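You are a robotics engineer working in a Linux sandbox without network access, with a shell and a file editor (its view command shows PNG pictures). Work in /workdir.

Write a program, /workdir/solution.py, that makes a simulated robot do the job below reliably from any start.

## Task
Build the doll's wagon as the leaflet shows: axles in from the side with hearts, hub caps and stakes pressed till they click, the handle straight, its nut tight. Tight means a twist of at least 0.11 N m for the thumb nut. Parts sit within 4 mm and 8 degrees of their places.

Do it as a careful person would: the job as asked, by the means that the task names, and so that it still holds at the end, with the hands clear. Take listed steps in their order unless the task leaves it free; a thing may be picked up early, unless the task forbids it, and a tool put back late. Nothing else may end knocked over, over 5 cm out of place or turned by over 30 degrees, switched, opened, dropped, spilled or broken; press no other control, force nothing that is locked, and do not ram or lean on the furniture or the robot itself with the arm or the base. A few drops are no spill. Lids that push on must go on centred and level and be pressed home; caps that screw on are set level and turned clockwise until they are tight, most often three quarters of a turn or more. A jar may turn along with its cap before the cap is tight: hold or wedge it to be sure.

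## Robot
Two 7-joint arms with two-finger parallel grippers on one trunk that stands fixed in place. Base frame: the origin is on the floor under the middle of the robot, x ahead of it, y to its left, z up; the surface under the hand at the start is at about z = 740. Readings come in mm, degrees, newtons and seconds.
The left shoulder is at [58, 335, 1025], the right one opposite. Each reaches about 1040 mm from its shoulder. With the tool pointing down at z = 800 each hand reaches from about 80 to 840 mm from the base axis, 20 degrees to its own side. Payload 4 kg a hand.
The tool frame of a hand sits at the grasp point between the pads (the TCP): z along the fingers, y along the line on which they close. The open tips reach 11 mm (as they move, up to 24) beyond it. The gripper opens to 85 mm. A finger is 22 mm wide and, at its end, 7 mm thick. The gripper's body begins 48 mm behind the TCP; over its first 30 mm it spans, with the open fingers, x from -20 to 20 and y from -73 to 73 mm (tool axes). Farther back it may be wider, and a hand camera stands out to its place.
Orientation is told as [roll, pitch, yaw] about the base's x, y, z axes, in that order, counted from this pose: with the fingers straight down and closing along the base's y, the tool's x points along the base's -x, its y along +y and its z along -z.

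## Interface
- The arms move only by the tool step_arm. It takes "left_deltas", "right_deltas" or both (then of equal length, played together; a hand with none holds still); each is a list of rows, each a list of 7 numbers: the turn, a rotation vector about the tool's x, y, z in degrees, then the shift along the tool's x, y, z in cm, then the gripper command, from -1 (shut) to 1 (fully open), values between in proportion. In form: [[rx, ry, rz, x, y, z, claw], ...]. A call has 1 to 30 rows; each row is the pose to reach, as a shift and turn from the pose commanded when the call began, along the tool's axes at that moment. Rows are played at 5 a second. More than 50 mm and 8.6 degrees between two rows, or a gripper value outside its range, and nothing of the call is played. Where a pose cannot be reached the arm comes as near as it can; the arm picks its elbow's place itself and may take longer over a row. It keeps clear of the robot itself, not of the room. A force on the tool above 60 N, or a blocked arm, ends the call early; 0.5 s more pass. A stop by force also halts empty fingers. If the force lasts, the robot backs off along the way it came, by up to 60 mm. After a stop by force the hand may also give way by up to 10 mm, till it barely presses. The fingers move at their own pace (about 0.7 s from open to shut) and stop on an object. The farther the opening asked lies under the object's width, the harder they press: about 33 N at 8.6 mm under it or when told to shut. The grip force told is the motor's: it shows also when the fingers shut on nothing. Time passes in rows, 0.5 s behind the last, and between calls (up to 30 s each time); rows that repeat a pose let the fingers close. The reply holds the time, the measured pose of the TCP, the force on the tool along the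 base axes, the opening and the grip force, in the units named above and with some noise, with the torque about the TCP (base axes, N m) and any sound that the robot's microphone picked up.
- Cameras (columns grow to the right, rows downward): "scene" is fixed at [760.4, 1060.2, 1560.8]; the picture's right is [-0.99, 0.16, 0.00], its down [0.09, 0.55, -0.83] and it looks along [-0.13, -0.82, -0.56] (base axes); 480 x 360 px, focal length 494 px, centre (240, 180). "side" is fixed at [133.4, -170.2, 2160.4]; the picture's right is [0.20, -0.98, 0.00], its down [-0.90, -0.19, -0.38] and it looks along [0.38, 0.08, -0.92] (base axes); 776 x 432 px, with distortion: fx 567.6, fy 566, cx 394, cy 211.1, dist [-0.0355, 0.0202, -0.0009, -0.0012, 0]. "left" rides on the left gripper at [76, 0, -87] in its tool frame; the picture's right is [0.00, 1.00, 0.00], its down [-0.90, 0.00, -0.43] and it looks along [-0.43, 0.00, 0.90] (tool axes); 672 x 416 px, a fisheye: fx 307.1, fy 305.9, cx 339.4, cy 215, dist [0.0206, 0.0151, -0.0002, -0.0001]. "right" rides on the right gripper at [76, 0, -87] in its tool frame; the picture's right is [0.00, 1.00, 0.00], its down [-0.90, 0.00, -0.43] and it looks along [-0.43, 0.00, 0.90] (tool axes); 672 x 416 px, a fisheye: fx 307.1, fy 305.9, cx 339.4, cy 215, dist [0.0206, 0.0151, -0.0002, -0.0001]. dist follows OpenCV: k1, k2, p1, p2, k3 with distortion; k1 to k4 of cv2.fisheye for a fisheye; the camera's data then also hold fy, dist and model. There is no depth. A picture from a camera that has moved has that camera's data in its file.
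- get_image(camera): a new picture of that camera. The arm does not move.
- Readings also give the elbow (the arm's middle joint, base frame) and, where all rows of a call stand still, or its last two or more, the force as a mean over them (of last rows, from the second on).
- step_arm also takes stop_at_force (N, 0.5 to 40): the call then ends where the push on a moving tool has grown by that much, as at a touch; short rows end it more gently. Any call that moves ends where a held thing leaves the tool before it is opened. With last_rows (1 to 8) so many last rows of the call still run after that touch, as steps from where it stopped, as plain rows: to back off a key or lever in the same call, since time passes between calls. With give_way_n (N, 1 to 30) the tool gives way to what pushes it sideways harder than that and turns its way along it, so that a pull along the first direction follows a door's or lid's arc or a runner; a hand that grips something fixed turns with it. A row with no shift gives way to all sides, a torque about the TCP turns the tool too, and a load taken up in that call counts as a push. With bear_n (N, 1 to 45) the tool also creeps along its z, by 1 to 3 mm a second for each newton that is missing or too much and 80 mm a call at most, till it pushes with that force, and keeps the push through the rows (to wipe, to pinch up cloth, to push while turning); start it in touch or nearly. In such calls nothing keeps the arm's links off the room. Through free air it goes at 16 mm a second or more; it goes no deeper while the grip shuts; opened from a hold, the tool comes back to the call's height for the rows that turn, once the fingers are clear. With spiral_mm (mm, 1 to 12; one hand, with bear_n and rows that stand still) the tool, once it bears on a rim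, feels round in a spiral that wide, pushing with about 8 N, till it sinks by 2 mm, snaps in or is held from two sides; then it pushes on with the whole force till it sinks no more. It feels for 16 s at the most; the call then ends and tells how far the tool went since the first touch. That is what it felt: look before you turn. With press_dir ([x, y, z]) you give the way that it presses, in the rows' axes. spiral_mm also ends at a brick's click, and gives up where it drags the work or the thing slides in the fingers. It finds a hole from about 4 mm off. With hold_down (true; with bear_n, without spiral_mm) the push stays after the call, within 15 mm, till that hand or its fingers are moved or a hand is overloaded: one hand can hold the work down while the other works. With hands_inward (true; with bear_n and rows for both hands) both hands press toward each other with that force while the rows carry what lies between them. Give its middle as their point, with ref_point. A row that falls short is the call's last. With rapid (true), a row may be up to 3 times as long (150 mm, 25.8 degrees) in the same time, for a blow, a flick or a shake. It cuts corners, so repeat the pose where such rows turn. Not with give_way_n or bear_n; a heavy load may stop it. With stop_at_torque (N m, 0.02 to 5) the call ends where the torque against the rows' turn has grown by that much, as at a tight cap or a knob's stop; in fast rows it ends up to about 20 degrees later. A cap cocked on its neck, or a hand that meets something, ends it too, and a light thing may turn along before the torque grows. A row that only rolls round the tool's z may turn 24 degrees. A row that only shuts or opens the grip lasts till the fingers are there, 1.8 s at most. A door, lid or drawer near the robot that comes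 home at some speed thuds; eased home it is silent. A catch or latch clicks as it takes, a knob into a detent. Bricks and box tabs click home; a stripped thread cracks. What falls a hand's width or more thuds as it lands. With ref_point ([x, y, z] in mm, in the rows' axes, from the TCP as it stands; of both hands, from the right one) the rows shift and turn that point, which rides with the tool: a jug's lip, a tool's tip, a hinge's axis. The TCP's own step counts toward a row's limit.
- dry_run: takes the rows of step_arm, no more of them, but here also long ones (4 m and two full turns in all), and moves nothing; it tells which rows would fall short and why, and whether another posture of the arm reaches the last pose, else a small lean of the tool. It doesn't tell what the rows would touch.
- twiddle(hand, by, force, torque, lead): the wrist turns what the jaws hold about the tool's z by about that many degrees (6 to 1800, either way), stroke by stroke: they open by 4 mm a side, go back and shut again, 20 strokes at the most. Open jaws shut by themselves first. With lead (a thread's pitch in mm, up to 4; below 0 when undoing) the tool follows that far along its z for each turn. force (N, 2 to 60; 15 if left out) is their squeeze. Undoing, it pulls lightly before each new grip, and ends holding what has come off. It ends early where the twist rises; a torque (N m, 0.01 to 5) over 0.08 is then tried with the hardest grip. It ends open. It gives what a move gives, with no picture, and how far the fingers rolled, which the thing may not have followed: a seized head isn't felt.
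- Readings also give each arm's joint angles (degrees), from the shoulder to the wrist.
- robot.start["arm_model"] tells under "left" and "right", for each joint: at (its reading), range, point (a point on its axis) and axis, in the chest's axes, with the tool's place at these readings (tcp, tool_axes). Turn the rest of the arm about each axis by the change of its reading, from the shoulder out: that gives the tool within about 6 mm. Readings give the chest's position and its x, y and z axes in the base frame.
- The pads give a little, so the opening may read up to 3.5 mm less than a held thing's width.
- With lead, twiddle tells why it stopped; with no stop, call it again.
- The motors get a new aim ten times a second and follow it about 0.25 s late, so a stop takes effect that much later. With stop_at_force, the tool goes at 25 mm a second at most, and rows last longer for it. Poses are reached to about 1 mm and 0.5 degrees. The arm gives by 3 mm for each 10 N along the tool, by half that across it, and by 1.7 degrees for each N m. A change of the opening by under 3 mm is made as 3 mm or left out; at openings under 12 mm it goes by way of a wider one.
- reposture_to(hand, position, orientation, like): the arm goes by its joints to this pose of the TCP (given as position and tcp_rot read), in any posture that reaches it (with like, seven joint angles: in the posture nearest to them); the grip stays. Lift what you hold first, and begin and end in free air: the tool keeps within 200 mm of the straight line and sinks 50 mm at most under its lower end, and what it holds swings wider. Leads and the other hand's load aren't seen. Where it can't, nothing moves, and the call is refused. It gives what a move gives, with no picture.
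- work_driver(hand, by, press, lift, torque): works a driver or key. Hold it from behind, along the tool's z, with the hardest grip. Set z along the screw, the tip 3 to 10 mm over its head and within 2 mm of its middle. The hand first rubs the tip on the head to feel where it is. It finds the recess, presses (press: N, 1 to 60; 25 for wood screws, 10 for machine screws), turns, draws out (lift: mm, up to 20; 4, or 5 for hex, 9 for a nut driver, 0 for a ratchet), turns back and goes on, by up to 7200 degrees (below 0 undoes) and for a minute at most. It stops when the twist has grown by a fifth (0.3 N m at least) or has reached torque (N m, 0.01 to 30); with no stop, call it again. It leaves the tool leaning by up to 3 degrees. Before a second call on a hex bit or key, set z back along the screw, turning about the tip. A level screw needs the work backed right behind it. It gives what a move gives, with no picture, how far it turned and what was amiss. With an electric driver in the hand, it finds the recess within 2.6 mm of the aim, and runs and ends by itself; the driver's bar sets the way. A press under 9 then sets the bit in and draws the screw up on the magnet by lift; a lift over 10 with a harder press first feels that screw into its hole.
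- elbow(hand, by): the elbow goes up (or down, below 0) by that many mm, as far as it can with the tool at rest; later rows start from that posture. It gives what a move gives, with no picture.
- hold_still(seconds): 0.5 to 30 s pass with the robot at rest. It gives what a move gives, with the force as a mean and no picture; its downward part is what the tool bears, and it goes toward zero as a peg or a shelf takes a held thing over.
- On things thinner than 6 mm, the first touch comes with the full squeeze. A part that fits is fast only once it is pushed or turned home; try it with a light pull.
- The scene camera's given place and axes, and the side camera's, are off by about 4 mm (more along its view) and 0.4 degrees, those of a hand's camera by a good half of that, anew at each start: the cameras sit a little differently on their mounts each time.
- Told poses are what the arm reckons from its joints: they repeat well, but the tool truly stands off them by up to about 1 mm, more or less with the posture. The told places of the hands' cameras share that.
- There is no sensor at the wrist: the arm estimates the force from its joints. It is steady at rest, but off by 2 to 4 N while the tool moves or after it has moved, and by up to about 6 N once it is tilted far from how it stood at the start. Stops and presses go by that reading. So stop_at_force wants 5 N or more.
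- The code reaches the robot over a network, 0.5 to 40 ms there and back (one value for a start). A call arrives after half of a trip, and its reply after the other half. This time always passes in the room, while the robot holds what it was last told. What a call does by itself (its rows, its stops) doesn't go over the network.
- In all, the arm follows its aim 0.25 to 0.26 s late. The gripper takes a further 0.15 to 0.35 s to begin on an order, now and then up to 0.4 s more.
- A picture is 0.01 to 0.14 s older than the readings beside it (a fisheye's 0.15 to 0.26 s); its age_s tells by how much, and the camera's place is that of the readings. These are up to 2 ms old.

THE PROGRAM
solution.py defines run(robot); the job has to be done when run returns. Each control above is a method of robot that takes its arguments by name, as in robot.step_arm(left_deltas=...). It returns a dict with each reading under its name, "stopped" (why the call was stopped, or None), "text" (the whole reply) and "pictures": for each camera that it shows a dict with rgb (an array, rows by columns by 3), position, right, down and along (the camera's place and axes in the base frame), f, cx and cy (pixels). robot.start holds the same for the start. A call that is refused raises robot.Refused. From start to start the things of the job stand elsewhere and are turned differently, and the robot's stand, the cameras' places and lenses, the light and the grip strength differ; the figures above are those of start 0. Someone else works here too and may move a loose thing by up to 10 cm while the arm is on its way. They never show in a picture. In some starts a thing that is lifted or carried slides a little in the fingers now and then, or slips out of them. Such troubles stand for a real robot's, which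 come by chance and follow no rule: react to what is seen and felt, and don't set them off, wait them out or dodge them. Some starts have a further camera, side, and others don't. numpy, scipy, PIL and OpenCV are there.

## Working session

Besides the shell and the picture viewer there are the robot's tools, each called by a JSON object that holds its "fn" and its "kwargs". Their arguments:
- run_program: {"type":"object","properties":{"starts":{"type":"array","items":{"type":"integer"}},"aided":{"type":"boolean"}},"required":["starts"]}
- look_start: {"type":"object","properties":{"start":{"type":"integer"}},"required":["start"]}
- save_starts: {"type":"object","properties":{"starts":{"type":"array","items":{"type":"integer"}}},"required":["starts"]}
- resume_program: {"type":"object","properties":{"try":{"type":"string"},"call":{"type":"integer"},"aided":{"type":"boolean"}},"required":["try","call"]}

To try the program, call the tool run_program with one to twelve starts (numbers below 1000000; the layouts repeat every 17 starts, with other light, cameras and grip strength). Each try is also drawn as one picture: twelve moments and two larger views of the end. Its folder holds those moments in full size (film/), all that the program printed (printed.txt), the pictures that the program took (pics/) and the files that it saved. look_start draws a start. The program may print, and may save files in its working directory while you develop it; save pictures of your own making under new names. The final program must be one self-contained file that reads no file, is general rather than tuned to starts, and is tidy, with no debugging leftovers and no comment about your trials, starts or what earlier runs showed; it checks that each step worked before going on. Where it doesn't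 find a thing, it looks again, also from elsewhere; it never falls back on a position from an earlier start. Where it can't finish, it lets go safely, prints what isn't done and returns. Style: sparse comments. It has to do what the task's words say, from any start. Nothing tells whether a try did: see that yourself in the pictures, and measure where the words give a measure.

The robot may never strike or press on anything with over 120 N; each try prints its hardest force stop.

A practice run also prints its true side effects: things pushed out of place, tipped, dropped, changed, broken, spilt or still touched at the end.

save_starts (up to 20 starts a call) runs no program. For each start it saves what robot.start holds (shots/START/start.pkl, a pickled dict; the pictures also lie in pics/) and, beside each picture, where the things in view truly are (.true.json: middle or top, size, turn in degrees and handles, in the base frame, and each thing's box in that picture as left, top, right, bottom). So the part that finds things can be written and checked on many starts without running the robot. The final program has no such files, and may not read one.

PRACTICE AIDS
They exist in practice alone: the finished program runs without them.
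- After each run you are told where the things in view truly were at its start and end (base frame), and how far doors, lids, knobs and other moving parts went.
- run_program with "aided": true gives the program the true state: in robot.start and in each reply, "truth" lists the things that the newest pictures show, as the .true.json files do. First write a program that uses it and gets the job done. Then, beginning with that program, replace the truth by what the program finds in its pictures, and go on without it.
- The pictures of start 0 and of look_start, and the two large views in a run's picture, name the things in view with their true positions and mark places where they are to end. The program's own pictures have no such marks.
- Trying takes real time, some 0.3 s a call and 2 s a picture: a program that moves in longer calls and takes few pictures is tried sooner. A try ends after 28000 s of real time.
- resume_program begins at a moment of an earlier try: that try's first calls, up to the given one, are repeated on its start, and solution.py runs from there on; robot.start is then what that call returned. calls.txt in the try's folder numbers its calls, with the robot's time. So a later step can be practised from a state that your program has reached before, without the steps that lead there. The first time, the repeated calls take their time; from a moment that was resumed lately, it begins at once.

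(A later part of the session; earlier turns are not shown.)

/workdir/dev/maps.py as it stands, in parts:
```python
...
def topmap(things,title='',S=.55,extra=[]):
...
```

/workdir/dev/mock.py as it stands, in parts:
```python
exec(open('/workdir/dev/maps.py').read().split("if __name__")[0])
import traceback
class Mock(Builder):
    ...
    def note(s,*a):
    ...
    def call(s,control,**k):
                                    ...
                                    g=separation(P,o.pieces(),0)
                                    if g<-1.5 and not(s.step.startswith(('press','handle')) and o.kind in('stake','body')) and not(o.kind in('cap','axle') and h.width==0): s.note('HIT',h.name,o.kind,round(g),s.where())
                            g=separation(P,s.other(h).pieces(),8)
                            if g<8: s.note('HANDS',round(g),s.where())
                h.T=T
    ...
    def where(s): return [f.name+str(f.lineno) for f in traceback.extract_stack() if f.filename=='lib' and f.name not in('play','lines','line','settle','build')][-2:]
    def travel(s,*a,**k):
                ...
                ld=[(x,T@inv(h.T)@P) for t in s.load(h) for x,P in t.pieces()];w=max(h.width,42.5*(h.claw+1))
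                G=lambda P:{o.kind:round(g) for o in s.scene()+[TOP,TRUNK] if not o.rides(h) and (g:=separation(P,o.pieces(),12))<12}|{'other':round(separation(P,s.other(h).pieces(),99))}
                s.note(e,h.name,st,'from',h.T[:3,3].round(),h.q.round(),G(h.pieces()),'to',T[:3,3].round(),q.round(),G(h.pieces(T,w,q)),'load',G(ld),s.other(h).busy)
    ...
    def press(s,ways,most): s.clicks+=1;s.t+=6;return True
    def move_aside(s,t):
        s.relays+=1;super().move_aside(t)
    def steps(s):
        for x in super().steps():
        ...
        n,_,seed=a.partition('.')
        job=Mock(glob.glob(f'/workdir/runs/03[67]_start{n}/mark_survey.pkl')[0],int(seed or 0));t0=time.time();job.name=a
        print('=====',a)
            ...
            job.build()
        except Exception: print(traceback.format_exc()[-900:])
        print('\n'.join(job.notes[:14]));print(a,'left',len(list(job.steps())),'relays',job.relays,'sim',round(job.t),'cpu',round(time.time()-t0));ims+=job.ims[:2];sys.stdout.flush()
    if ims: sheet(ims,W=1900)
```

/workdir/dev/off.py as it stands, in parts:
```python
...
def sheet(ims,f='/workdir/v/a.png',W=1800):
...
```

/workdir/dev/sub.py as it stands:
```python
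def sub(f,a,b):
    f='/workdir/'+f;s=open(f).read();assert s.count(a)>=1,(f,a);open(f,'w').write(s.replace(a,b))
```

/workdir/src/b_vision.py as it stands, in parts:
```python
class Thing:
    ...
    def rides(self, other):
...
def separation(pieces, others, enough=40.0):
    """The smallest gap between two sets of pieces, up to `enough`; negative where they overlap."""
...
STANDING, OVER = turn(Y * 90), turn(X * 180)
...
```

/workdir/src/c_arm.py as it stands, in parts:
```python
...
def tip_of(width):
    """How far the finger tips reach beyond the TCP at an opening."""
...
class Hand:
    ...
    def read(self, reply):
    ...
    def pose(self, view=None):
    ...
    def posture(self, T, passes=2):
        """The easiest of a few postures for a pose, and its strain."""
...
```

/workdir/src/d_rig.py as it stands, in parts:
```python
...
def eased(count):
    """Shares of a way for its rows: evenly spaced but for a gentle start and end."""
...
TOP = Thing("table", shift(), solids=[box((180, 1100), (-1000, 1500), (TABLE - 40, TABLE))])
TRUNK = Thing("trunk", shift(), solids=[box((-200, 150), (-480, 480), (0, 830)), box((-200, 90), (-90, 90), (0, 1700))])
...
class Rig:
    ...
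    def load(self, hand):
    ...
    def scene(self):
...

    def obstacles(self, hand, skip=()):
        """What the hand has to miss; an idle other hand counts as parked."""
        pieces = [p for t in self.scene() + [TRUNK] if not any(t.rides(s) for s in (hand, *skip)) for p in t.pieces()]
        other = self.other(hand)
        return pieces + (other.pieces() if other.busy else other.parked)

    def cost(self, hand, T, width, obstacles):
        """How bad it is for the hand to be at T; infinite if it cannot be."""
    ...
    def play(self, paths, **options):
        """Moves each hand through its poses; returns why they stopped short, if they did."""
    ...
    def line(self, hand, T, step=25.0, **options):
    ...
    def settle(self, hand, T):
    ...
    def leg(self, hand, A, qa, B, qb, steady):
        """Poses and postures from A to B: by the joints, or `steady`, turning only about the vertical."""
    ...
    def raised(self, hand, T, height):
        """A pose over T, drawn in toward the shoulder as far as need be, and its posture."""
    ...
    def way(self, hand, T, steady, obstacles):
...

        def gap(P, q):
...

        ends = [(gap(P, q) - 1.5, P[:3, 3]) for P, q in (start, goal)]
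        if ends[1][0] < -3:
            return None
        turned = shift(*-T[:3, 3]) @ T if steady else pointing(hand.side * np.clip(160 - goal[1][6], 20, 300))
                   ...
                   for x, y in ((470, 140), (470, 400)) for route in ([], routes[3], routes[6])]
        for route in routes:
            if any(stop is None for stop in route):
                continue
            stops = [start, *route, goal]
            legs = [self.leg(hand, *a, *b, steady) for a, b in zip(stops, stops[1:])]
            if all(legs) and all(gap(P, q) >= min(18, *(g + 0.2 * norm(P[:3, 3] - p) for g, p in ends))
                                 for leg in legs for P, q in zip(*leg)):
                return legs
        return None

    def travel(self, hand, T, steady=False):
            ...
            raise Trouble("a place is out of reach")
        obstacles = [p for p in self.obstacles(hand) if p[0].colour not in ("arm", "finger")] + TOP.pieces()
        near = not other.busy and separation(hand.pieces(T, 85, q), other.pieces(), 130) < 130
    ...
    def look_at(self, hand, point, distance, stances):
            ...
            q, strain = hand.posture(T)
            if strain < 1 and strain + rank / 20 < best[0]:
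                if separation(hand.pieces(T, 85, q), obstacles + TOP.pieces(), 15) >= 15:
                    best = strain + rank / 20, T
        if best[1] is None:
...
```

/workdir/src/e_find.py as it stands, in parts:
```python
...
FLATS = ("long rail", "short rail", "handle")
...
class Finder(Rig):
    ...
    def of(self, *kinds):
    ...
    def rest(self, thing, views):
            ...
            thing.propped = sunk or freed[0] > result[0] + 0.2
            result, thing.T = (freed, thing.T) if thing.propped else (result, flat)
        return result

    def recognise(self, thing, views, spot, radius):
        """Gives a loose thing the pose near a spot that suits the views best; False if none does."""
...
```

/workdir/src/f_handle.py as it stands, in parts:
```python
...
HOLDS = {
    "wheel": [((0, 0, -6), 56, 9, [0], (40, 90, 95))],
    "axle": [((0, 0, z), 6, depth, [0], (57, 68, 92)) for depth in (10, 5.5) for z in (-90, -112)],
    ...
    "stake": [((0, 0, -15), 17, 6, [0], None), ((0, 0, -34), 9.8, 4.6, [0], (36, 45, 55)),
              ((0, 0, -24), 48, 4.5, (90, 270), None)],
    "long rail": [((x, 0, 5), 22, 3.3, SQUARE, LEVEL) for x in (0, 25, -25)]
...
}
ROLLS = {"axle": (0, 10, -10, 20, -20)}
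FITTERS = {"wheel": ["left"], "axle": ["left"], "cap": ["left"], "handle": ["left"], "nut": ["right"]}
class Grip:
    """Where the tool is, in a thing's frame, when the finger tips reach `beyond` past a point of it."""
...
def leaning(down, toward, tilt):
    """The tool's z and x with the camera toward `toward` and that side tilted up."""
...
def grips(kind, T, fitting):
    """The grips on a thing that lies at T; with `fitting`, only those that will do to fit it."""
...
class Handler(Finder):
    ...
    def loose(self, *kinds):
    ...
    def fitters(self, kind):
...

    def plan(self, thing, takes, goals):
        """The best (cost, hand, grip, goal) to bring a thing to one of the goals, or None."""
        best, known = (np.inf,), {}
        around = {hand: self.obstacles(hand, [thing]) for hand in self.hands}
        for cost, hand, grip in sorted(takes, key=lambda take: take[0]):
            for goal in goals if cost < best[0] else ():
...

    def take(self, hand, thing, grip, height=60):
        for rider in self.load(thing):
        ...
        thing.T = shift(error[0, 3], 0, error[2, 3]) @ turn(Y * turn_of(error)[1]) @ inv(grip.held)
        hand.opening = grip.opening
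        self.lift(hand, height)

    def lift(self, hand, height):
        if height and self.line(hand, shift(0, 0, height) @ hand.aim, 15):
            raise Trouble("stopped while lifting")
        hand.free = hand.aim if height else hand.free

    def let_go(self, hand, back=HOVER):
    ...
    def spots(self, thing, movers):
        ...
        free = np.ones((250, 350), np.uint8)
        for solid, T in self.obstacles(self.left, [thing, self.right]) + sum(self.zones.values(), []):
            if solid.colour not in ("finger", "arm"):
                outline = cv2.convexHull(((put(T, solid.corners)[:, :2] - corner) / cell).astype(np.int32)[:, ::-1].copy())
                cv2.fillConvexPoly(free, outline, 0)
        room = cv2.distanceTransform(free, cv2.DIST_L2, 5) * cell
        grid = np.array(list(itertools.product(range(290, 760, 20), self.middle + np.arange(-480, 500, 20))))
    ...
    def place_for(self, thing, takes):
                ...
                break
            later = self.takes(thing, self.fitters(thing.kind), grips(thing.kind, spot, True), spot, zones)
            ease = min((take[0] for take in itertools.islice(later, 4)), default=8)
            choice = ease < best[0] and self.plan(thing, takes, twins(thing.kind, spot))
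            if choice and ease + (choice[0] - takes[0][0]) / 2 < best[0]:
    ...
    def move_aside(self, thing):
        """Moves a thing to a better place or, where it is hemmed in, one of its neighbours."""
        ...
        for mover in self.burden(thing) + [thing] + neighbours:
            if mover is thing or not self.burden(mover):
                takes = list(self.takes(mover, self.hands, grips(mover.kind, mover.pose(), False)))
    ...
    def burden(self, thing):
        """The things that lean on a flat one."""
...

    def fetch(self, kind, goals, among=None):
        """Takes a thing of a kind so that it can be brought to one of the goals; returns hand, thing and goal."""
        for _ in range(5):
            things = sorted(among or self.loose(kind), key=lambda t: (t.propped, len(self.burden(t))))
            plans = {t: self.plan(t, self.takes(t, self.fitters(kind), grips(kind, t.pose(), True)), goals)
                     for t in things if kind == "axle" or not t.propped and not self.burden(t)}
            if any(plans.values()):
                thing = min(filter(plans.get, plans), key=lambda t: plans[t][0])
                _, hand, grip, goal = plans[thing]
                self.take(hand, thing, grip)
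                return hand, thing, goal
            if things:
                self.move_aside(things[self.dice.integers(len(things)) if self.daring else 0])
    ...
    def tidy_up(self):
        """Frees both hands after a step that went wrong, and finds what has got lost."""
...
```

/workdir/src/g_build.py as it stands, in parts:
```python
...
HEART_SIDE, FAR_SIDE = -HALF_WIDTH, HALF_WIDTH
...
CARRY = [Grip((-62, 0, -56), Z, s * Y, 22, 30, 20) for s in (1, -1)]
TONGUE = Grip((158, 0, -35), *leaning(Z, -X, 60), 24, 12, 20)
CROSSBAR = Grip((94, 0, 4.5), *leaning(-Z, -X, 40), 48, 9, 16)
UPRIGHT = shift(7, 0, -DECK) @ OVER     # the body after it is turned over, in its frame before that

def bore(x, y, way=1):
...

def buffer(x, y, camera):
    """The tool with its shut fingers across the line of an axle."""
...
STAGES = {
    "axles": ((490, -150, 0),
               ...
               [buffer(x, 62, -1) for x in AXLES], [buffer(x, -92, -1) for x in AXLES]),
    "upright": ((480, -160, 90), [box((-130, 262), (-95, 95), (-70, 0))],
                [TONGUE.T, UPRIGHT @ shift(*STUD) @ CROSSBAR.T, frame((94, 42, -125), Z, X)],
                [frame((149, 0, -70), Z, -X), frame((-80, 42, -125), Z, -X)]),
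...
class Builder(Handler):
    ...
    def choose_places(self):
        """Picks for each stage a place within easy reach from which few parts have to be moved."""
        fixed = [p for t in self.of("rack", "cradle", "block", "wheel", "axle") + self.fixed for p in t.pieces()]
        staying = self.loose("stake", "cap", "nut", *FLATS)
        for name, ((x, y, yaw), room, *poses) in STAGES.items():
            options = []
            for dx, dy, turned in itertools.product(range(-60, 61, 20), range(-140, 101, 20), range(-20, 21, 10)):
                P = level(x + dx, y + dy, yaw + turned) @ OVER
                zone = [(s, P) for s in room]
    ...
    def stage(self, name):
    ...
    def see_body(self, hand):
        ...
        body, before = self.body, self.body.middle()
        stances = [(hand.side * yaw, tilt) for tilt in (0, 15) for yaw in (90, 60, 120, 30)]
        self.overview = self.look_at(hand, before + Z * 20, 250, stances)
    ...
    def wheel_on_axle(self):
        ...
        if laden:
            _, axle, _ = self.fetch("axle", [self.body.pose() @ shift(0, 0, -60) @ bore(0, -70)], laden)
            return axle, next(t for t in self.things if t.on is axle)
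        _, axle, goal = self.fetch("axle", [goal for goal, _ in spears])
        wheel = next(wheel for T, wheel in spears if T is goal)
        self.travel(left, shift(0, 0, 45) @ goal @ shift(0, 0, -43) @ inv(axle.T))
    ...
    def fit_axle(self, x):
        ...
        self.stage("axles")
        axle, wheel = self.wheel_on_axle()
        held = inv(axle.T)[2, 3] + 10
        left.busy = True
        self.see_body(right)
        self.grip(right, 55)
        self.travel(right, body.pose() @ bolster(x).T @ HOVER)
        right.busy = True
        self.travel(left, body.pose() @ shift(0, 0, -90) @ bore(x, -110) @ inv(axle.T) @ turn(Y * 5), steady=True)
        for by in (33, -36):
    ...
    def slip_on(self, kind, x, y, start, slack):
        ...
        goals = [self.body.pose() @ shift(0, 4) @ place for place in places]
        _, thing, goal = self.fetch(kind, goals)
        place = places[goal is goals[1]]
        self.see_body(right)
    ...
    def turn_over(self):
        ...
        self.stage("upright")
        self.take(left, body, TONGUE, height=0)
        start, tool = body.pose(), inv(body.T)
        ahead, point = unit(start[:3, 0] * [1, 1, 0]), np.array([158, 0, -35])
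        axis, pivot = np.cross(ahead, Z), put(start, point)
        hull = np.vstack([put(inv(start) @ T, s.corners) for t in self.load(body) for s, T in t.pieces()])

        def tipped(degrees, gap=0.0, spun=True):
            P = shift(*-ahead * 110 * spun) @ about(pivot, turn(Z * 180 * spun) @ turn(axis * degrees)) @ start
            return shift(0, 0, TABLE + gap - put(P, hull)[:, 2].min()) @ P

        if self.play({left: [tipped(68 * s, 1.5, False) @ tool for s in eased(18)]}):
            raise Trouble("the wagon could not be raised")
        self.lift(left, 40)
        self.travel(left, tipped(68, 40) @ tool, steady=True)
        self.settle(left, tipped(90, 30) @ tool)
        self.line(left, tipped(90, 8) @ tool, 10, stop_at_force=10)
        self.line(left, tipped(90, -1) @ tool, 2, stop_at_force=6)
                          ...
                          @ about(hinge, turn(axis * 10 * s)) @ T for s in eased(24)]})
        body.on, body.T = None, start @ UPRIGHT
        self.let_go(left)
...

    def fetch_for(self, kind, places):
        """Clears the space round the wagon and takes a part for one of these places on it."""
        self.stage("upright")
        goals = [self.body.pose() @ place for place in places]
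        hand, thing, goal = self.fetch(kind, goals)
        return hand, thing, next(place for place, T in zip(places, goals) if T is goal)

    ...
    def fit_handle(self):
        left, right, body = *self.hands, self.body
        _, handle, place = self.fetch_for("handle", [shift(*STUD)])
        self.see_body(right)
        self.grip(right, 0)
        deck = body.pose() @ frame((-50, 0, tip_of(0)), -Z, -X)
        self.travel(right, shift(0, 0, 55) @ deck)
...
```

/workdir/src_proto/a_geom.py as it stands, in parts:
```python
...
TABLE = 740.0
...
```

```bash
cd /workdir && python3 - <<'E'
exec(open('dev/sub.py').read())
sub('src/d_rig.py','''    def obstacles(self, hand, skip=()):
        """What the hand has to miss; an idle other hand counts as parked."""
        pieces = [p for t in self.scene() + [TRUNK] if not any(t.rides(s) for s in (hand, *skip)) for p in t.pieces()]
        other = self.other(hand)
        return pieces + (other.pieces() if other.busy else other.parked)''','''    def clutter(self, *skip):
        return [p for t in self.scene() + [TRUNK] if not any(t.rides(s) for s in skip) for p in t.pieces()]

    def obstacles(self, hand, skip=()):
        """What the hand has to miss; an idle other hand counts as parked."""
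        other = self.other(hand)
        return self.clutter(hand, *skip) + (other.pieces() if other.busy else other.parked)''')
sub('src/d_rig.py','''[p for p in self.obstacles(hand) if p[0].colour not in ("arm", "finger")] + TOP.pieces()''','self.clutter(hand) + TOP.pieces()')
sub('src/f_handle.py','''        for solid, T in self.obstacles(self.left, [thing, self.right]) + sum(self.zones.values(), []):
            if solid.colour not in ("finger", "arm"):
                outline = cv2.convexHull(((put(T, solid.corners)[:, :2] - corner) / cell).astype(np.int32)[:, ::-1].copy())
                cv2.fillConvexPoly(free, outline, 0)
''','''        for solid, T in self.clutter(thing, *self.hands) + sum(self.zones.values(), []):
            cells = ((put(T, solid.corners)[:, :2] - corner) / cell).astype(np.int32)
            cv2.fillConvexPoly(free, cv2.convexHull(cells[:, ::-1].copy()), 0)
''')
sub('dev/mock.py',"    def move_aside(s,t):\n        s.relays+=1;","    def move_aside(s,t):\n        if s.relays>16: raise SystemError('relays '+s.step+t.kind)\n        s.relays+=1;")
sub('dev/mock.py',"and not(o.kind in('cap','axle') and h.width==0)","and not(o.kind in('cap','axle') and h.width==0) and not (o.kind=='wheel' and s.step.endswith('axle') and 'let_go' in str(s.where()))")
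sub('dev/mock.py',"print(traceback.format_exc()[-900:])","print(traceback.format_exc()[-300:])")
E
cat > mk <<'E'
#!/bin/bash
cd /workdir; rm -f /tmp/mk_*.txt
echo "$@" | tr ' ' '\n' | OMP_NUM_THREADS=1 xargs -P2 -I{} sh -c 'timeout 270 python3 -u dev/mock.py {} > /tmp/mk_{}.txt 2>&1'
for a in "$@"; do grep -v '^=====' /tmp/mk_$a.txt | cut -c1-${W:-260} | uniq -c | sed 's/^ *1 //' | head -${H:-9}; done
E
chmod +x mk; ./mk 0 1 2 3 4 5 6 7
```

```text
{'axles': (490, -110, 0), 'wheels': (490, -150, 180), 'upright': (480, -160, 80)}

0 left 0 relays 6 sim 1686 cpu 53
{'axles': (490, -150, 20), 'wheels': (510, -110, 180), 'upright': (500, -140, 80)}
      8 front right stake: the stake cannot be taken
second rear wheel: HANDS 6 ['release1424', 'let_go1164']
second rear wheel: HANDS 5 ['release1424', 'let_go1164']
second rear wheel: HANDS 7 ['fit_wheel1569', 'lift1158']
1 left 10 relays 13 sim 961 cpu 30
{'axles': (470, -150, 0), 'wheels': (470, -150, 180), 'upright': (500, -140, 80)}
second front wheel: HANDS 6 ['release1424', 'let_go1164']
second front wheel: HANDS 5 ['release1424', 'let_go1164']
second front wheel: HANDS 7 ['fit_wheel1569', 'lift1158']
second rear wheel: HANDS 6 ['release1424', 'let_go1164']
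second rear wheel: HANDS 5 ['release1424', 'let_go1164']
second rear wheel: HANDS 7 ['fit_wheel1569', 'lift1158']
handle: HANDS 5 ['fit_handle1703']
handle: HANDS 4 ['fit_handle1704']
{'axles': (490, -150, 10), 'wheels': (490, -130, 180), 'upright': (500, -140, 80)}

3 left 0 relays 5 sim 1685 cpu 36
{'axles': (490, -150, 0), 'wheels': (490, -150, 180), 'upright': (500, -160, 80)}
      5 thumb nut: no clear way
second rear wheel: HANDS 6 ['release1424', 'let_go1164']
second rear wheel: HANDS 5 ['release1424', 'let_go1164']
second rear wheel: HANDS 7 ['fit_wheel1569', 'lift1158']
thumb nut: no clear way right ['fetch1255', 'move_aside87', 'move_aside1227', 'set_down1169'] from [ 860. -341.  829.] [ -7.  67.  -0.  38. -18.  56.  44.] {'other': 99} to [ 670. -369.  814.] [-15.  63.  -0.  50. -22.  81. 126.] {'other': 99} load {'other': 9
thumb nut: no clear way right ['tidy_up1282', 'free_hands1278', 'drop_off1264', 'set_down1169'] from [ 860. -341.  829.] [ -7.  67.  -0.  38. -18.  56.  44.] {'other': 99} to [ 670. -349.  814.] [-13.  62.  -0.  51. -22.  79. 125.] {'other': 99} load {'other':
thumb nut: no clear way right ['tidy_up1282', 'free_hands1278', 'drop_off1264', 'set_down1169'] from [ 860. -341.  829.] [ -7.  67.  -0.  38. -18.  56.  44.] {'other': 99} to [ 670. -369.  814.] [-15.  63.  -0.  50. -22.  81. 126.] {'other': 99} load {'other':
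thumb nut: no clear way right ['tidy_up1282', 'free_hands1278', 'drop_off1264', 'set_down1169'] from [ 860. -341.  829.] [ -7.  67.  -0.  38. -18.  56.  44.] {'other': 99} to [ 670. -289.  814.] [ -8.  61.  -0.  55. -24.  76. 121.] {'other': 99} load {'other':
{'axles': (470, -170, 0), 'wheels': (490, -150, 180), 'upright': (480, -160, 80)}

5 left 0 relays 6 sim 1695 cpu 40
{'axles': (490, -190, 0), 'wheels': (510, -190, 180), 'upright': (480, -160, 90)}
      8 pressing the left stakes: no clear way
pressing the left stakes: no clear way right ['build1823', 'press_stakes1655', 'see_body1383', 'look_at848'] from [458. -29. 880.] [ 66.  44.   0. 103.  63.  63.  38.] {'other': 99} to [480. -97. 946.] [29. 28.  0. 88. -0. 64. 61.] {'other': 99} load {'other':
6 left 9 relays 3 sim 953 cpu 27
{'axles': (530, -130, -20), 'wheels': (490, -150, 180), 'upright': (520, -180, 70)}
front axle: the wagon cannot be looked at
turning the wagon over: no clear way
      7 turning the wagon over: the body cannot be carried
front axle: HIT left table -2 ['free_hands1278', 'drop_off1265']
front axle: HIT left table -4 ['let_go1163', 'grip732']
turning the wagon over: no clear way left ['<module>100', 'build1823', 'turn_over1615'] from [ 573.  -33. 1046.] [ 39.  53.   0.  23.   8. 106.  73.] {'other': 99} to [ 537. -133. 1044.] [  41.   55.    0.   19.   -8.  103. -113.] {'other': 99} load {'other': 
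7 left 14 relays 4 sim 839 cpu 30
```

```bash
cd /workdir && python3 - <<'E'
exec(open('dev/sub.py').read())
sub('dev/mock.py','''            raise
''','''                if os.environ.get('WAY') and not s.ims[9:]:
                    s.ims+=[s.ims[0]]*9;leg=s.leg(h,h.T,h.q,T,q,k.get('steady',False));print('DIRECT',leg is not None)
                    for P,qq in (list(zip(*leg))[::3] if leg else []):
                        print(P[:3,3].round(),G(h.pieces(P,w,qq)+[(x,P@inv(h.T)@Q) for t in s.load(h) for x,Q in t.pieces()]))
            raise
''')
sub('dev/mock.py',"separation(P,o.pieces(),12))<12}","separation(P,o.pieces(),20))<20}")
sub('dev/mock.py',"    def steps(s):","    def tidy_up(s):\n        s.fails=getattr(s,'fails',0)+1\n        if s.fails>2: raise SystemError('fails')\n        super().tidy_up()\n    def steps(s):")
sub('dev/mock.py',"print(traceback.format_exc()[-300:])","print(traceback.format_exc()[-(1 if 'SystemError' in traceback.format_exc() else 8)*50:]);job.ims=[topmap(job.things+job.fixed[1:],a,1,job.left.pieces()+job.right.pieces())];pickle.dump([(t.kind,t.pose(),t.propped) for t in job.things],open('/tmp/last.pkl','wb'))")
sub('dev/mock.py',"if g<8: s.note('HANDS'","if g<4: s.note('HANDS'")
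sub('dev/mock.py',"sheet(ims,W=1900)","sheet(ims,f'/workdir/v/m{a}.png',W=1900)")
E
WAY=1 H=24 W=420 ./mk 4 6 1
```

```text
{'axles': (490, -150, 0), 'wheels': (490, -150, 180), 'upright': (500, -160, 80)}
DIRECT True
[ 854. -343.  827.] {'room': 16, 'other': 99}
[ 812. -352.  815.] {'other': 99}
[ 766. -360.  808.] {'other': 99}
[ 719. -365.  808.] {'other': 99}
[ 677. -368.  812.] {'other': 99}
      3 thumb nut: no clear way
    ^^^^^^^^^^^^^^^^^^^^^^^^^^
SystemError: fails

thumb nut: no clear way right ['fetch1255', 'move_aside91', 'move_aside1227', 'set_down1169'] from [ 860. -341.  829.] [ -7.  67.  -0.  38. -18.  56.  44.] {'room': 17, 'other': 99} to [ 670. -369.  814.] [-15.  63.  -0.  50. -22.  81. 126.] {'other': 99} load {'other': 99} False
thumb nut: no clear way right ['tidy_up1282', 'free_hands1278', 'drop_off1264', 'set_down1169'] from [ 860. -341.  829.] [ -7.  67.  -0.  38. -18.  56.  44.] {'room': 17, 'other': 99} to [ 670. -349.  814.] [-13.  62.  -0.  51. -22.  79. 125.] {'other': 99} load {'other': 99} False
thumb nut: no clear way right ['tidy_up1282', 'free_hands1278', 'drop_off1264', 'set_down1169'] from [ 860. -341.  829.] [ -7.  67.  -0.  38. -18.  56.  44.] {'room': 17, 'other': 99} to [ 670. -369.  814.] [-15.  63.  -0.  50. -22.  81. 126.] {'other': 99} load {'other': 99} False
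4 left 2 relays 6 sim 1393 cpu 36
{'axles': (490, -190, 0), 'wheels': (510, -190, 180), 'upright': (480, -160, 90)}
DIRECT True
[459. -37. 880.] {'stake': 13, 'trunk': 20, 'other': 99}
[460. -79. 882.] {'other': 99}
[ 456. -105.  885.] {'other': 99}
[ 455. -111.  896.] {'other': 99}
[ 465. -105.  919.] {'other': 99}
[480. -97. 946.] {'other': 99}
      3 pressing the left stakes: no clear way
    ^^^^^^^^^^^^^^^^^^^^^^^^^^
SystemError: fails

pressing the left stakes: no clear way right ['build1823', 'press_stakes1655', 'see_body1383', 'look_at848'] from [458. -29. 880.] [ 66.  44.   0. 103.  63.  63.  38.] {'stake': 18, 'trunk': 17, 'other': 99} to [480. -97. 946.] [29. 28.  0. 88. -0. 64. 61.] {'other': 99} load {'other': 99} False
6 left 9 relays 3 sim 953 cpu 24
{'axles': (490, -150, 20), 'wheels': (510, -110, 180), 'upright': (500, -140, 80)}
      3 front right stake: the stake cannot be taken
    ^^^^^^^^^^^^^^^^^^^^^^^^^^
SystemError: fails
      2 
1 left 10 relays 8 sim 961 cpu 28
```

View /workdir/v/m1.png

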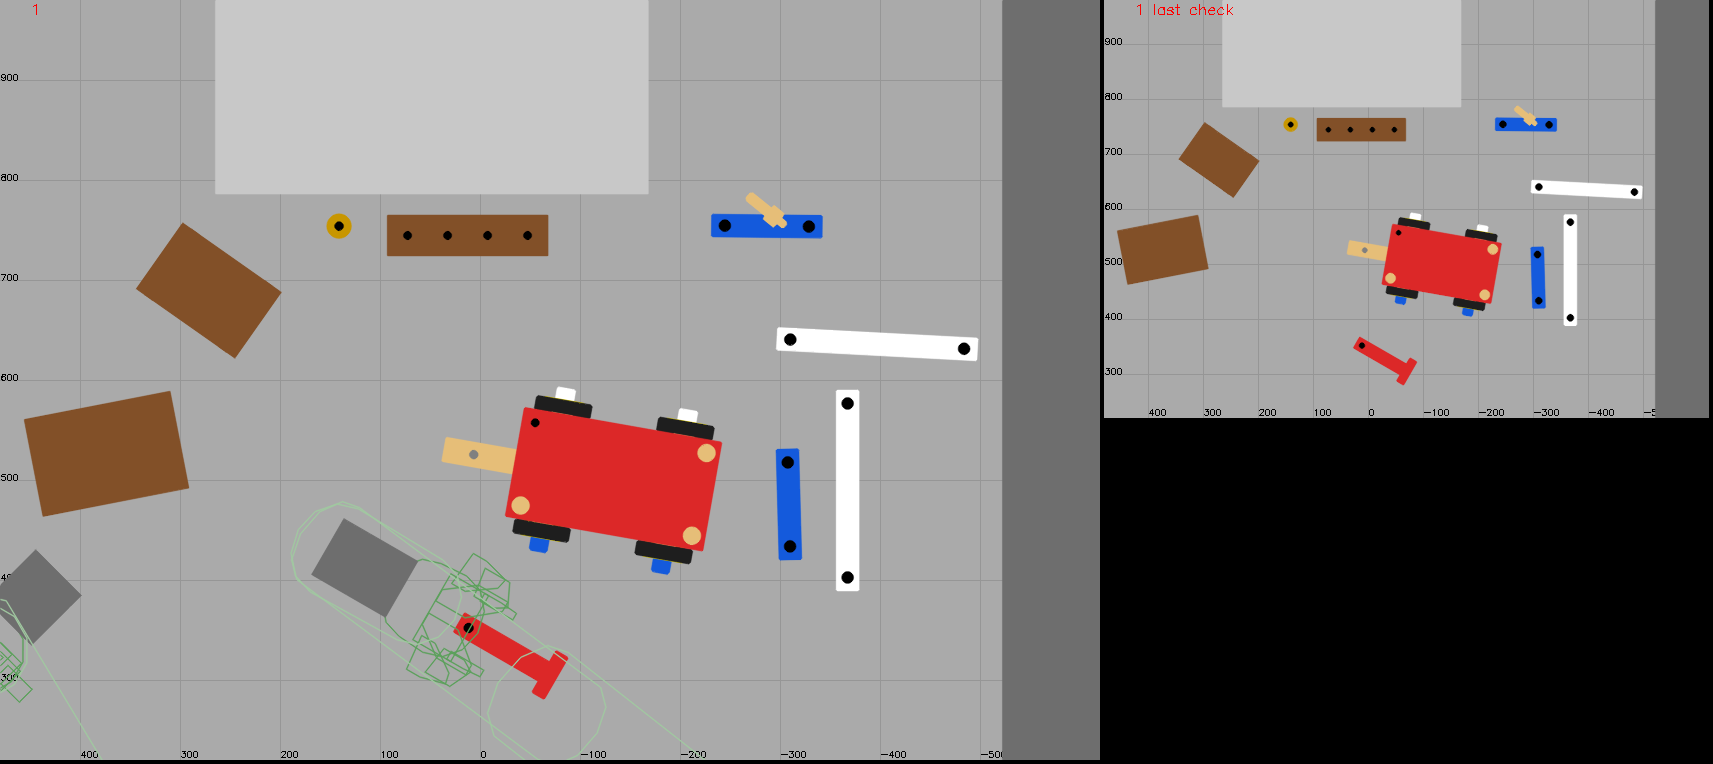

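```bash
cd /workdir; python3 -c "
import pickle,numpy as np
np.set_printoptions(precision=2,suppress=True)
for k,T,p in pickle.load(open('/tmp/last.pkl','rb')):
    if k=='stake': print(T[:3,3],T[:3,2],p)"
```

```text
[ 444.75 -211.49  803.2 ] [ 0.  0. -1.] False
[ 527.47 -226.08  803.2 ] [ 0.  0. -1.] False
[474.96 -40.13 803.2 ] [ 0.  0. -1.] False
[ 754.87 -304.74  756.02] [-0.62 -0.77  0.15] True
```

```bash
cd /workdir && python3 - <<'E'
exec(open('dev/sub.py').read())
sub('src/f_handle.py','''              ((0, 0, -24), 48, 4.5, (90, 270), None)],''','''              ((0, 0, -15), 17, 2.5, [0], None), ((0, 0, -24), 48, 4.5, (90, 270), None)],''')
sub('src/f_handle.py','if mover is thing or not self.burden(mover):','if mover is thing or self.daring or not self.burden(mover):')
sub('src/e_find.py','''            result, thing.T = (freed, thing.T) if thing.propped else (result, flat)
''','''            result, thing.T = (freed, thing.T) if thing.propped else (result, flat)
            for _ in range(6 * sunk):
                thing.T = shift(0, 0, 1.0 * (separation(thing.pieces(), others + TOP.pieces(), 0) < -1)) @ thing.T
''')
sub('src/d_rig.py','''        ends = [(gap(P, q) - 1.5, P[:3, 3]) for P, q in (start, goal)]
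        if ends[1][0] < -3:
''','''        ends = [(gap(P, q) - 1.5, P[:3, 3]) for P, q in (start, goal)]
        if ends[1][0] < -3:
''')
sub('src/d_rig.py','''        for route in routes:
            if any(stop is None for stop in route):
                continue
            stops = [start, *route, goal]
            legs = [self.leg(hand, *a, *b, steady) for a, b in zip(stops, stops[1:])]
            if all(legs) and all(gap(P, q) >= min(18, *(g + 0.2 * norm(P[:3, 3] - p) for g, p in ends))
                                 for leg in legs for P, q in zip(*leg)):
                return legs
        return None
''','''        for care, route in itertools.product((1.0, 0.4), routes):
            if any(stop is None for stop in route):
                continue
            stops = [start, *route, goal]
            legs = [self.leg(hand, *a, *b, steady) for a, b in zip(stops, stops[1:])]
            if all(legs) and all(gap(P, q) >= min(18 * care, *(min(g, g * care) + care * norm(P[:3, 3] - p) / 5 for g, p in ends))
                                 for leg in legs for P, q in zip(*leg)):
                return legs
        return None
''')
sub('src/g_build.py','''def buffer(x, y, camera):''','''def tipped(degrees, gap=0.0, spun=True):
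    """The wagon, held by its tongue and tipped up from where it lay upside down; `gap` over the table."""
    P = shift(-110 * spun) @ about(TONGUE_END, turn(Z * 180 * spun) @ turn(Y * degrees))
    return shift(0, 0, -gap - put(P, OUTLINE)[:, 2].max()) @ P


def buffer(x, y, camera):''')
sub('src/g_build.py','''TONGUE = Grip((158, 0, -35), *leaning(Z, -X, 60), 24, 12, 20)
''','''TONGUE_END = (158, 0, -35)
TONGUE = Grip(TONGUE_END, *leaning(Z, -X, 60), 24, 12, 20)
OUTLINE = np.vstack([s.corners for s in SHAPES["body"]]
                    + [put(shift(x, 0, AXLE_DEPTH + 2) @ turn(X * 90), SHAPES["wheel"][0].corners) for x in AXLES])
''')
sub('src/g_build.py','''                [TONGUE.T, UPRIGHT @ shift(*STUD) @ CROSSBAR.T, frame((94, 42, -125), Z, X)],''','''                [TONGUE.T, tipped(68, 40) @ TONGUE.T, tipped(90, 30) @ TONGUE.T,
                 UPRIGHT @ shift(*STUD) @ CROSSBAR.T, frame((94, 42, -125), Z, X)],''')
s=open('src/g_build.py').read()
a=s.index('        start, tool = body.pose(), inv(body.T)');b=s.index('        body.on, body.T = None, start @ UPRIGHT')
s=s[:a]+'''        start, tool = body.pose(), inv(body.T)
        if self.play({left: [start @ tipped(68 * s, 1.5, False) @ tool for s in eased(18)]}):
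            raise Trouble("the wagon could not be raised")
        self.lift(left, 40)
        self.travel(left, start @ tipped(68, 40) @ tool, steady=True)
        self.settle(left, start @ tipped(90, 30) @ tool)
        self.line(left, start @ tipped(90, 8) @ tool, 10, stop_at_force=10)
        self.line(left, start @ tipped(90, -1) @ tool, 2, stop_at_force=6)
        self.play({left: [start @ shift(258 * np.sin(np.radians(25 * s))) @ tipped(90 + 25 * s) @ tool
                          for s in eased(8)]}, stop_at_force=15)
        T = inv(start) @ left.aim
        hinge = put(T @ body.T, TONGUE_END)
        self.play({left: [start @ shift(0, 0, put(tipped(115 + 65 * s), TONGUE_END)[2] - hinge[2])
                          @ about(hinge, turn(-Y * 10 * s)) @ T for s in eased(24)]})
'''+s[b:]
open('src/g_build.py','w').write(s)
E
cat > /tmp/t.py <<'E'
exec(open('/workdir/dev/mock.py').read().rsplit("if __name__",1)[0])
start=level(480,-160,90)@OVER
ahead,point=unit(start[:3,0]*[1,1,0]),np.array([158,0,-35]);axis,pivot=np.cross(ahead,Z),put(start,point)
def old(degrees,gap=0.0,spun=True):
    P=shift(*-ahead*110*spun)@about(pivot,turn(Z*180*spun)@turn(axis*degrees))@start
    return shift(0,0,TABLE+gap-put(P,OUTLINE)[:,2].min())@P
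for a in ((68,1.5,False),(90,30),(115,0),(180,0)): print(abs(old(*a)-start@tipped(*a)).max().round(3))
print(inv(start)[:3,:3]@axis, (tipped(180)@inv(UPRIGHT)).round(1))
for n in range(17):
    job=Mock(glob.glob(f'/workdir/runs/03[67]_start{n}/mark_survey.pkl')[0])
    try: job.choose_places()
    except Trouble as e: print(e)
    print(n,[(*map(int,P[:2,3].round()),round(heading(P[:3,0])),round(float(max(job.cost(h,P@T,40,[]) for h,some in zip(job.hands,STAGES[k][2:]) for T in some)),2)) for k,P in job.places.items()])
E
python3 /tmp/t.py; grep -n "def flip" -A24 dev/xlib.py | cut -c1-220
```

```text
0.0
0.0
0.0
0.0
[-0.  1.  0.] [[   1.     0.     0.  -117. ]
 [  -0.     1.    -0.     0. ]
 [  -0.     0.     1.    -0.3]
 [   0.     0.     0.     1. ]]
0 [(490, -110, 0, 0.26), (490, -150, 180, 0.55), (480, -160, 80, 0.09)]
1 [(490, -150, 20, 0.0), (510, -110, 180, 0.43), (500, -140, 80, 0.0)]
2 [(470, -150, 0, 0.37), (470, -150, 180, 0.63), (500, -140, 80, 0.0)]
3 [(490, -150, 10, 0.09), (490, -130, 180, 0.53), (500, -140, 80, 0.0)]
4 [(490, -150, 0, 0.28), (490, -150, 180, 0.56), (500, -160, 80, 0.0)]
5 [(470, -170, 0, 0.33), (490, -150, 180, 0.56), (480, -160, 80, 0.09)]
6 [(490, -190, 0, 0.24), (510, -190, 180, 0.51), (480, -160, 90, 0.76)]
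7 [(530, -130, -20, 0.42), (490, -150, 180, 0.55), (420, -280, 80, 0.83)]
8 [(490, -150, 0, 0.28), (490, -130, 180, 0.53), (480, -160, 70, 0.0)]
9 [(490, -150, 20, 0.0), (490, -150, 180, 0.55), (460, -180, 80, 0.22)]
10 [(490, -190, 10, 0.02), (490, -170, -170, 0.51), (480, -160, 80, 0.09)]
11 [(490, -170, 0, 0.28), (490, -130, 180, 0.53), (480, -160, 90, 0.76)]
12 [(490, -150, 10, 0.09), (510, -110, 180, 0.43), (440, -180, 70, 0.07)]
13 [(490, -150, 0, 0.28), (490, -150, 180, 0.56), (480, -180, 80, 0.05)]
14 [(490, -150, 0, 0.28), (490, -150, 180, 0.55), (480, -160, 80, 0.09)]
15 [(490, -110, 0, 0.26), (510, -90, 180, 0.4), (480, -160, 80, 0.1)]
16 [(490, -150, 0, 0.28), (490, -150, 180, 0.55), (500, -140, 80, 0.0)]
79:def flip(job):
80-        L,R=job.hands;body=job.body;P=np.array([158,0,-35.])
81-        g=Grip(P,*leaning(Z,-X,60),24,12,20);job.take(L,body,g)
82-        W0=body.pose();d=unit(W0[:3,0]*[1,1,0]);p=put(W0,P);axis=np.cross(d,Z)
83-        pts=np.vstack([put(inv(W0)@T,s.corners) for t in job.things if t.rides(body) for s,T in t.pieces()])
84-        def rest(W,up=0): return shift(0,0,TABLE+up-put(W,pts)[:,2].min())@W
85-        G=inv(W0)@L.aim
86-        up=[rest(about(p,turn(axis*e))@W0,1.5)@G for e in 68*eased(18)];log(job.play({L:up}));tru(job,'body')
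87-        job.lift(L,40);tru(job,'body')
88-        Wv=about(p,turn(axis*90))@W0;p2=p-d*110
89-        W=lambda e:shift(*-d*110)@about(p,turn(Z*180)@turn(axis*e))@W0
90-        job.travel(L,rest(W(68),40)@G,steady=True);tru(job,'body');job.line(L,rest(W(90),30)@G);tru(job,'body');peek(job,[body],[job.look(L)],(3,3,3,8,8,8),15)
91-        job.line(L,rest(W(90),8)@G);log('down',job.line(L,rest(W(90),-1)@G,2,stop_at_force=6),L.force);tru(job,'body');mark(job,'stand')
92-        poses=[]
93-        for e in 90+25*eased(8): poses.append(shift(*d*258*np.sin(np.radians(e-90)))@rest(W(e))@G)
94-        log(job.play({L:poses},stop_at_force=15),L.force);tru(job,'body')
95-        T0=L.aim;q0=put(T0@inv(G),P);poses=[]
96-        for s in eased(26):
97-            h=put(rest(W(115+65*s)),P)[2];poses.append(shift(0,0,h-q0[2])@about(q0,turn(axis*10*s))@T0)
98-        for part in (poses[:10],poses[10:20],poses[20:]): log(job.play({L:part}),L.force,L.width);tru(job,'body')
99-        body.on=None;body.T=shift(*d*109)@rest(W(180));job.let_go(L,50);job.check(body,[job.look(L)],reach=20);tru(job,'body','wheel')
100-def stake_grips(stake):
101-        B=inv(stake.pose())[:3,:3];down=unit((B@-Z)*[1,1,0]);G=[]
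102-        for tilt in (38,45,52):
103-            z,c=leaning(down,Z,tilt);G.append(Grip(np.array([0,0,-34.])+down*4.8,z,c,9.8,0,16,abs(tilt-45)/40,aside=11))
```

```bash
cd /workdir && python3 - <<'E'
exec(open('dev/sub.py').read())
sub('src/g_build.py','turn(-Y * 10 * s)','turn(Y * 10 * s)')
sub('src/g_build.py','''        axle, wheel = self.wheel_on_axle()
        held = inv(axle.T)[2, 3] + 10
        left.busy = True
        self.see_body(right)
''','''        self.see_body(right)
        axle, wheel = self.wheel_on_axle()
        held = inv(axle.T)[2, 3] + 10
        left.busy = True
''')
E
./mk 1 4 6 7 8 9 10 11 12 13 14 15 16 | grep -v "^{\|^$"
```

```text
1 left 0 relays 7 sim 1725 cpu 44
4 left 0 relays 6 sim 1709 cpu 40
6 left 0 relays 3 sim 1597 cpu 27
      3 rear left stake: the wagon cannot be looked at
    ^^^^^^^^^^^^^^^^^^^^^^^^^^
SystemError: fails
      2 
7 left 13 relays 4 sim 888 cpu 28
front rail: STRAIN right 1.2 [ 810. -460.  800.] [-20.  80.  -0.  10. -10.  80.  70.]
front rail: STRAIN right 1.4 [ 810. -460.  830.] [-20.  80.  -0.  10. -10.  90.  70.]
8 left 0 relays 4 sim 1630 cpu 28
rear right stake: the stake cannot be taken
      2 front left stake: the stake cannot be taken
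    ^^^^^^^^^^^^^^^^^^^^^^^^^^
SystemError: fails
      2 
9 left 11 relays 6 sim 859 cpu 18
      3 second front wheel: the wheel cannot be taken
    ^^^^^^^^^^^^^^^^^^^^^^^^^^
SystemError: fails
      2 
10 left 18 relays 4 sim 309 cpu 18
11 left 0 relays 5 sim 1702 cpu 36
rear axle: STRAIN left 1.4 [390.  60. 890.] [  -0.   40.   -0.  140. -100.   60.  180.]
12 left 0 relays 4 sim 1690 cpu 30
13 left 0 relays 6 sim 1712 cpu 33
handle: HANDS -6 ['fit_handle1717', 'let_go1166']
handle: HANDS -10 ['fit_handle1717', 'let_go1166']
handle: HANDS -10 ['fit_handle1718', 'lift1160']
handle: HANDS -8 ['fit_handle1718', 'lift1160']
14 left 0 relays 6 sim 1728 cpu 31
handle: HANDS -6 ['fit_handle1717', 'let_go1166']
handle: HANDS -10 ['fit_handle1717', 'let_go1166']
handle: HANDS -10 ['fit_handle1718', 'lift1160']
handle: HANDS -8 ['fit_handle1718', 'lift1160']
15 left 0 relays 5 sim 1683 cpu 35
16 left 0 relays 5 sim 1670 cpu 33
```

```bash
cd /workdir && python3 - <<'E'
exec(open('dev/sub.py').read())
sub('src/f_handle.py','"wheel": [((0, 0, -6), 56, 9, [0], (40, 90, 95))],','"wheel": [((0, 0, -6), 56, depth, [0], (40, 90, 95)) for depth in (9, 5)],')
sub('src/f_handle.py','ROLLS = {"axle": (0, 10, -10, 20, -20)}','ROLLS = {"axle": (0, 10, -10, 20, -20), "wheel": (0, 12, -12)}')
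sub('src/f_handle.py','''    def plan(self, thing, takes, goals):
''','''    def ease(self, thing, where, more=()):
        """What it costs to take a thing from a place so that it can be fitted."""
        takes = self.takes(thing, self.fitters(thing.kind), grips(thing.kind, where, True), where, more)
        return min((take[0] for take in itertools.islice(takes, 4)), default=8)

    def plan(self, thing, takes, goals, crowd=()):
''')
sub('src/f_handle.py','''        around = {hand: self.obstacles(hand, [thing]) for hand in self.hands}
        for cost, hand, grip in sorted(takes''','''        around = {hand: self.obstacles(hand, [thing]) + list(crowd) for hand in self.hands}
        for cost, hand, grip in sorted(takes''')
sub('src/f_handle.py','''            later = self.takes(thing, self.fitters(thing.kind), grips(thing.kind, spot, True), spot, zones)
            ease = min((take[0] for take in itertools.islice(later, 4)), default=8)
''','''            ease = self.ease(thing, spot, zones)
''')
sub('src/f_handle.py','''    def fetch(self, kind, goals, among=None):
        """Takes a thing of a kind so that it can be brought to one of the goals; returns hand, thing and goal."""
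        for _ in range(5):
            things = sorted(among or self.loose(kind), key=lambda t: (t.propped, len(self.burden(t))))
            plans = {t: self.plan(t, self.takes(t, self.fitters(kind), grips(kind, t.pose(), True)), goals)
                     for t in things if kind == "axle" or not t.propped and not self.burden(t)}
            if any(plans.values()):
                thing = min(filter(plans.get, plans), key=lambda t: plans[t][0])
                _, hand, grip, goal = plans[thing]
                self.take(hand, thing, grip)
                return hand, thing, goal
''','''    def choose(self, things, goals, crowd=()):
        """The best (thing, hand, grip, goal) for fitting one of the things, or None."""
        plans = {t: self.plan(t, self.takes(t, self.fitters(t.kind), grips(t.kind, t.pose(), True)), goals, crowd)
                 for t in things if t.kind == "axle" or not t.propped and not self.burden(t)}
        thing = min(filter(plans.get, plans), key=lambda t: plans[t][0], default=None)
        return thing and (thing, *plans[thing][1:])

    def fetch(self, kind, goals, crowd=(), among=None):
        """Takes a thing of a kind so that it can be brought to one of the goals; returns hand, thing and goal."""
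        for _ in range(5):
            things = sorted(among or self.loose(kind), key=lambda t: (t.propped, len(self.burden(t))))
            choice = self.choose(things, goals, crowd)
            if choice:
                thing, hand, grip, goal = choice
                self.take(hand, thing, grip)
                return hand, thing, goal
''')
sub('src/f_handle.py','''        if height and self.line(hand, shift(0, 0, height) @ hand.aim, 15):
            raise Trouble("stopped while lifting")
        hand.free = hand.aim if height else hand.free
''','''        above = shift(0, 0, height) @ hand.aim
        if hand.posture(above)[1] > 1:
            self.settle(hand, shift(0, 0, 20) @ hand.aim)
            above = (self.raised(hand, above, 0) or [above])[0]
        if self.line(hand, above, 15):
            raise Trouble("stopped while lifting")
        hand.free = hand.aim
''')
sub('src/f_handle.py','''        hand.opening = grip.opening
        self.lift(hand, height)
''','''        hand.opening = grip.opening
        if lift:
            self.lift(hand, 60)
''')
sub('src/f_handle.py','def take(self, hand, thing, grip, height=60):','def take(self, hand, thing, grip, lift=True):')
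sub('src/g_build.py','TONGUE, height=0)','TONGUE, lift=False)')
sub('src/g_build.py','bore(0, -70)], laden)','bore(0, -70)], among=laden)')
sub('src/g_build.py','''        _, axle, goal = self.fetch("axle", [goal for goal, _ in spears])
''','''        hemmed = [wheel for wheel in self.loose("wheel") if self.ease(wheel, wheel.pose()) > 1.5]
        goals = [goal for goal, wheel in spears if wheel in hemmed]
        if self.daring or not self.choose(self.loose("axle"), goals):
            goals = [goal for goal, _ in spears]
        _, axle, goal = self.fetch("axle", goals)
''')
sub('src/g_build.py','shift(0, 0, -90) @ bore(x, -110)','shift(0, 0, -90) @ bore(40, -100)')
sub('src/g_build.py','''        _, thing, goal = self.fetch(kind, goals)
        place = places[goal is goals[1]]''','''        _, thing, goal = self.fetch(kind, goals, right.pieces(self.body.pose() @ buffer(x, HEART_SIDE - 37, -1), 0))
        place = places[goal is goals[1]]''')
sub('src/g_build.py','''    def fetch_for(self, kind, places):
        """Clears the space round the wagon and takes a part for one of these places on it."""
        self.stage("upright")
        goals = [self.body.pose() @ place for place in places]
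        hand, thing, goal = self.fetch(kind, goals)
''','''    def fetch_for(self, kind, places, helper=None):
        """Takes a part for one of these places on the wagon, leaving room for a helping hand at a pose."""
        self.stage("upright")
        goals = [self.body.pose() @ place for place in places]
        crowd = [] if helper is None else self.right.pieces(self.body.pose() @ helper, 0)
        hand, thing, goal = self.fetch(kind, goals, crowd)
''')
sub('src/g_build.py','''self.fetch_for("handle", [shift(*STUD)])''','''self.fetch_for("handle", [shift(*STUD)], ON_DECK)''')
sub('src/g_build.py','''body.pose() @ frame((-50, 0, tip_of(0)), -Z, -X)''','''body.pose() @ ON_DECK''')
sub('src/g_build.py','''UPRIGHT = shift''','''ON_DECK = frame((-50, 0, tip_of(0)), -Z, -X)
UPRIGHT = shift''')
sub('src/g_build.py','[box((-130, 262), (-95, 95), (-70, 0))]','[box((-130, 130), (-95, 95), (-70, 0)), box((130, 262), (-55, 55), (-70, 0))]')
sub('src/g_build.py','''        fixed = [p for t in self.of("rack", "cradle", "block", "wheel", "axle") + self.fixed for p in t.pieces()]
        staying = self.loose("stake", "cap", "nut", *FLATS)
        for name, ((x, y, yaw), room, *poses) in STAGES.items():
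''','''        staying = self.loose("stake", "cap", "nut", *FLATS)
        for name, ((x, y, yaw), room, *poses) in STAGES.items():
            stored = [] if name == "upright" else self.of("wheel", "axle")
            fixed = [p for t in self.of("rack", "cradle", "block") + stored + self.fixed for p in t.pieces()]
''')
sub('src/g_build.py','for tilt in (0, 15) for yaw in (90, 60, 120, 30)]','for tilt in (0, 15, 30, -15) for yaw in (90, 60, 120, 30, 0, 160)]')
sub('src/d_rig.py','strain + rank / 20 < best[0]','strain + rank / len(stances) / 2 < best[0]')
sub('src/d_rig.py','best = strain + rank / 20, T','best = strain + rank / len(stances) / 2, T')
E
./mk 7 10 14 12 8 2 | grep -v "^$"
```

```text
{'axles': (530, -130, -20), 'wheels': (490, -150, 180), 'upright': (480, -160, 70)}
7 left 0 relays 6 sim 1716 cpu 51
{'axles': (490, -190, 10), 'wheels': (490, -170, -170), 'upright': (480, -160, 80)}
10 left 0 relays 5 sim 1634 cpu 47
{'axles': (490, -150, 0), 'wheels': (490, -150, 180), 'upright': (480, -160, 80)}
14 left 0 relays 6 sim 1705 cpu 42
{'axles': (490, -150, 10), 'wheels': (510, -110, 180), 'upright': (440, -160, 80)}
12 left 0 relays 4 sim 1695 cpu 43
{'axles': (490, -150, 0), 'wheels': (490, -130, 180), 'upright': (480, -160, 70)}
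8 left 0 relays 3 sim 1611 cpu 40
{'axles': (470, -150, 0), 'wheels': (470, -150, 180), 'upright': (500, -140, 80)}
2 left 0 relays 5 sim 1667 cpu 46
```

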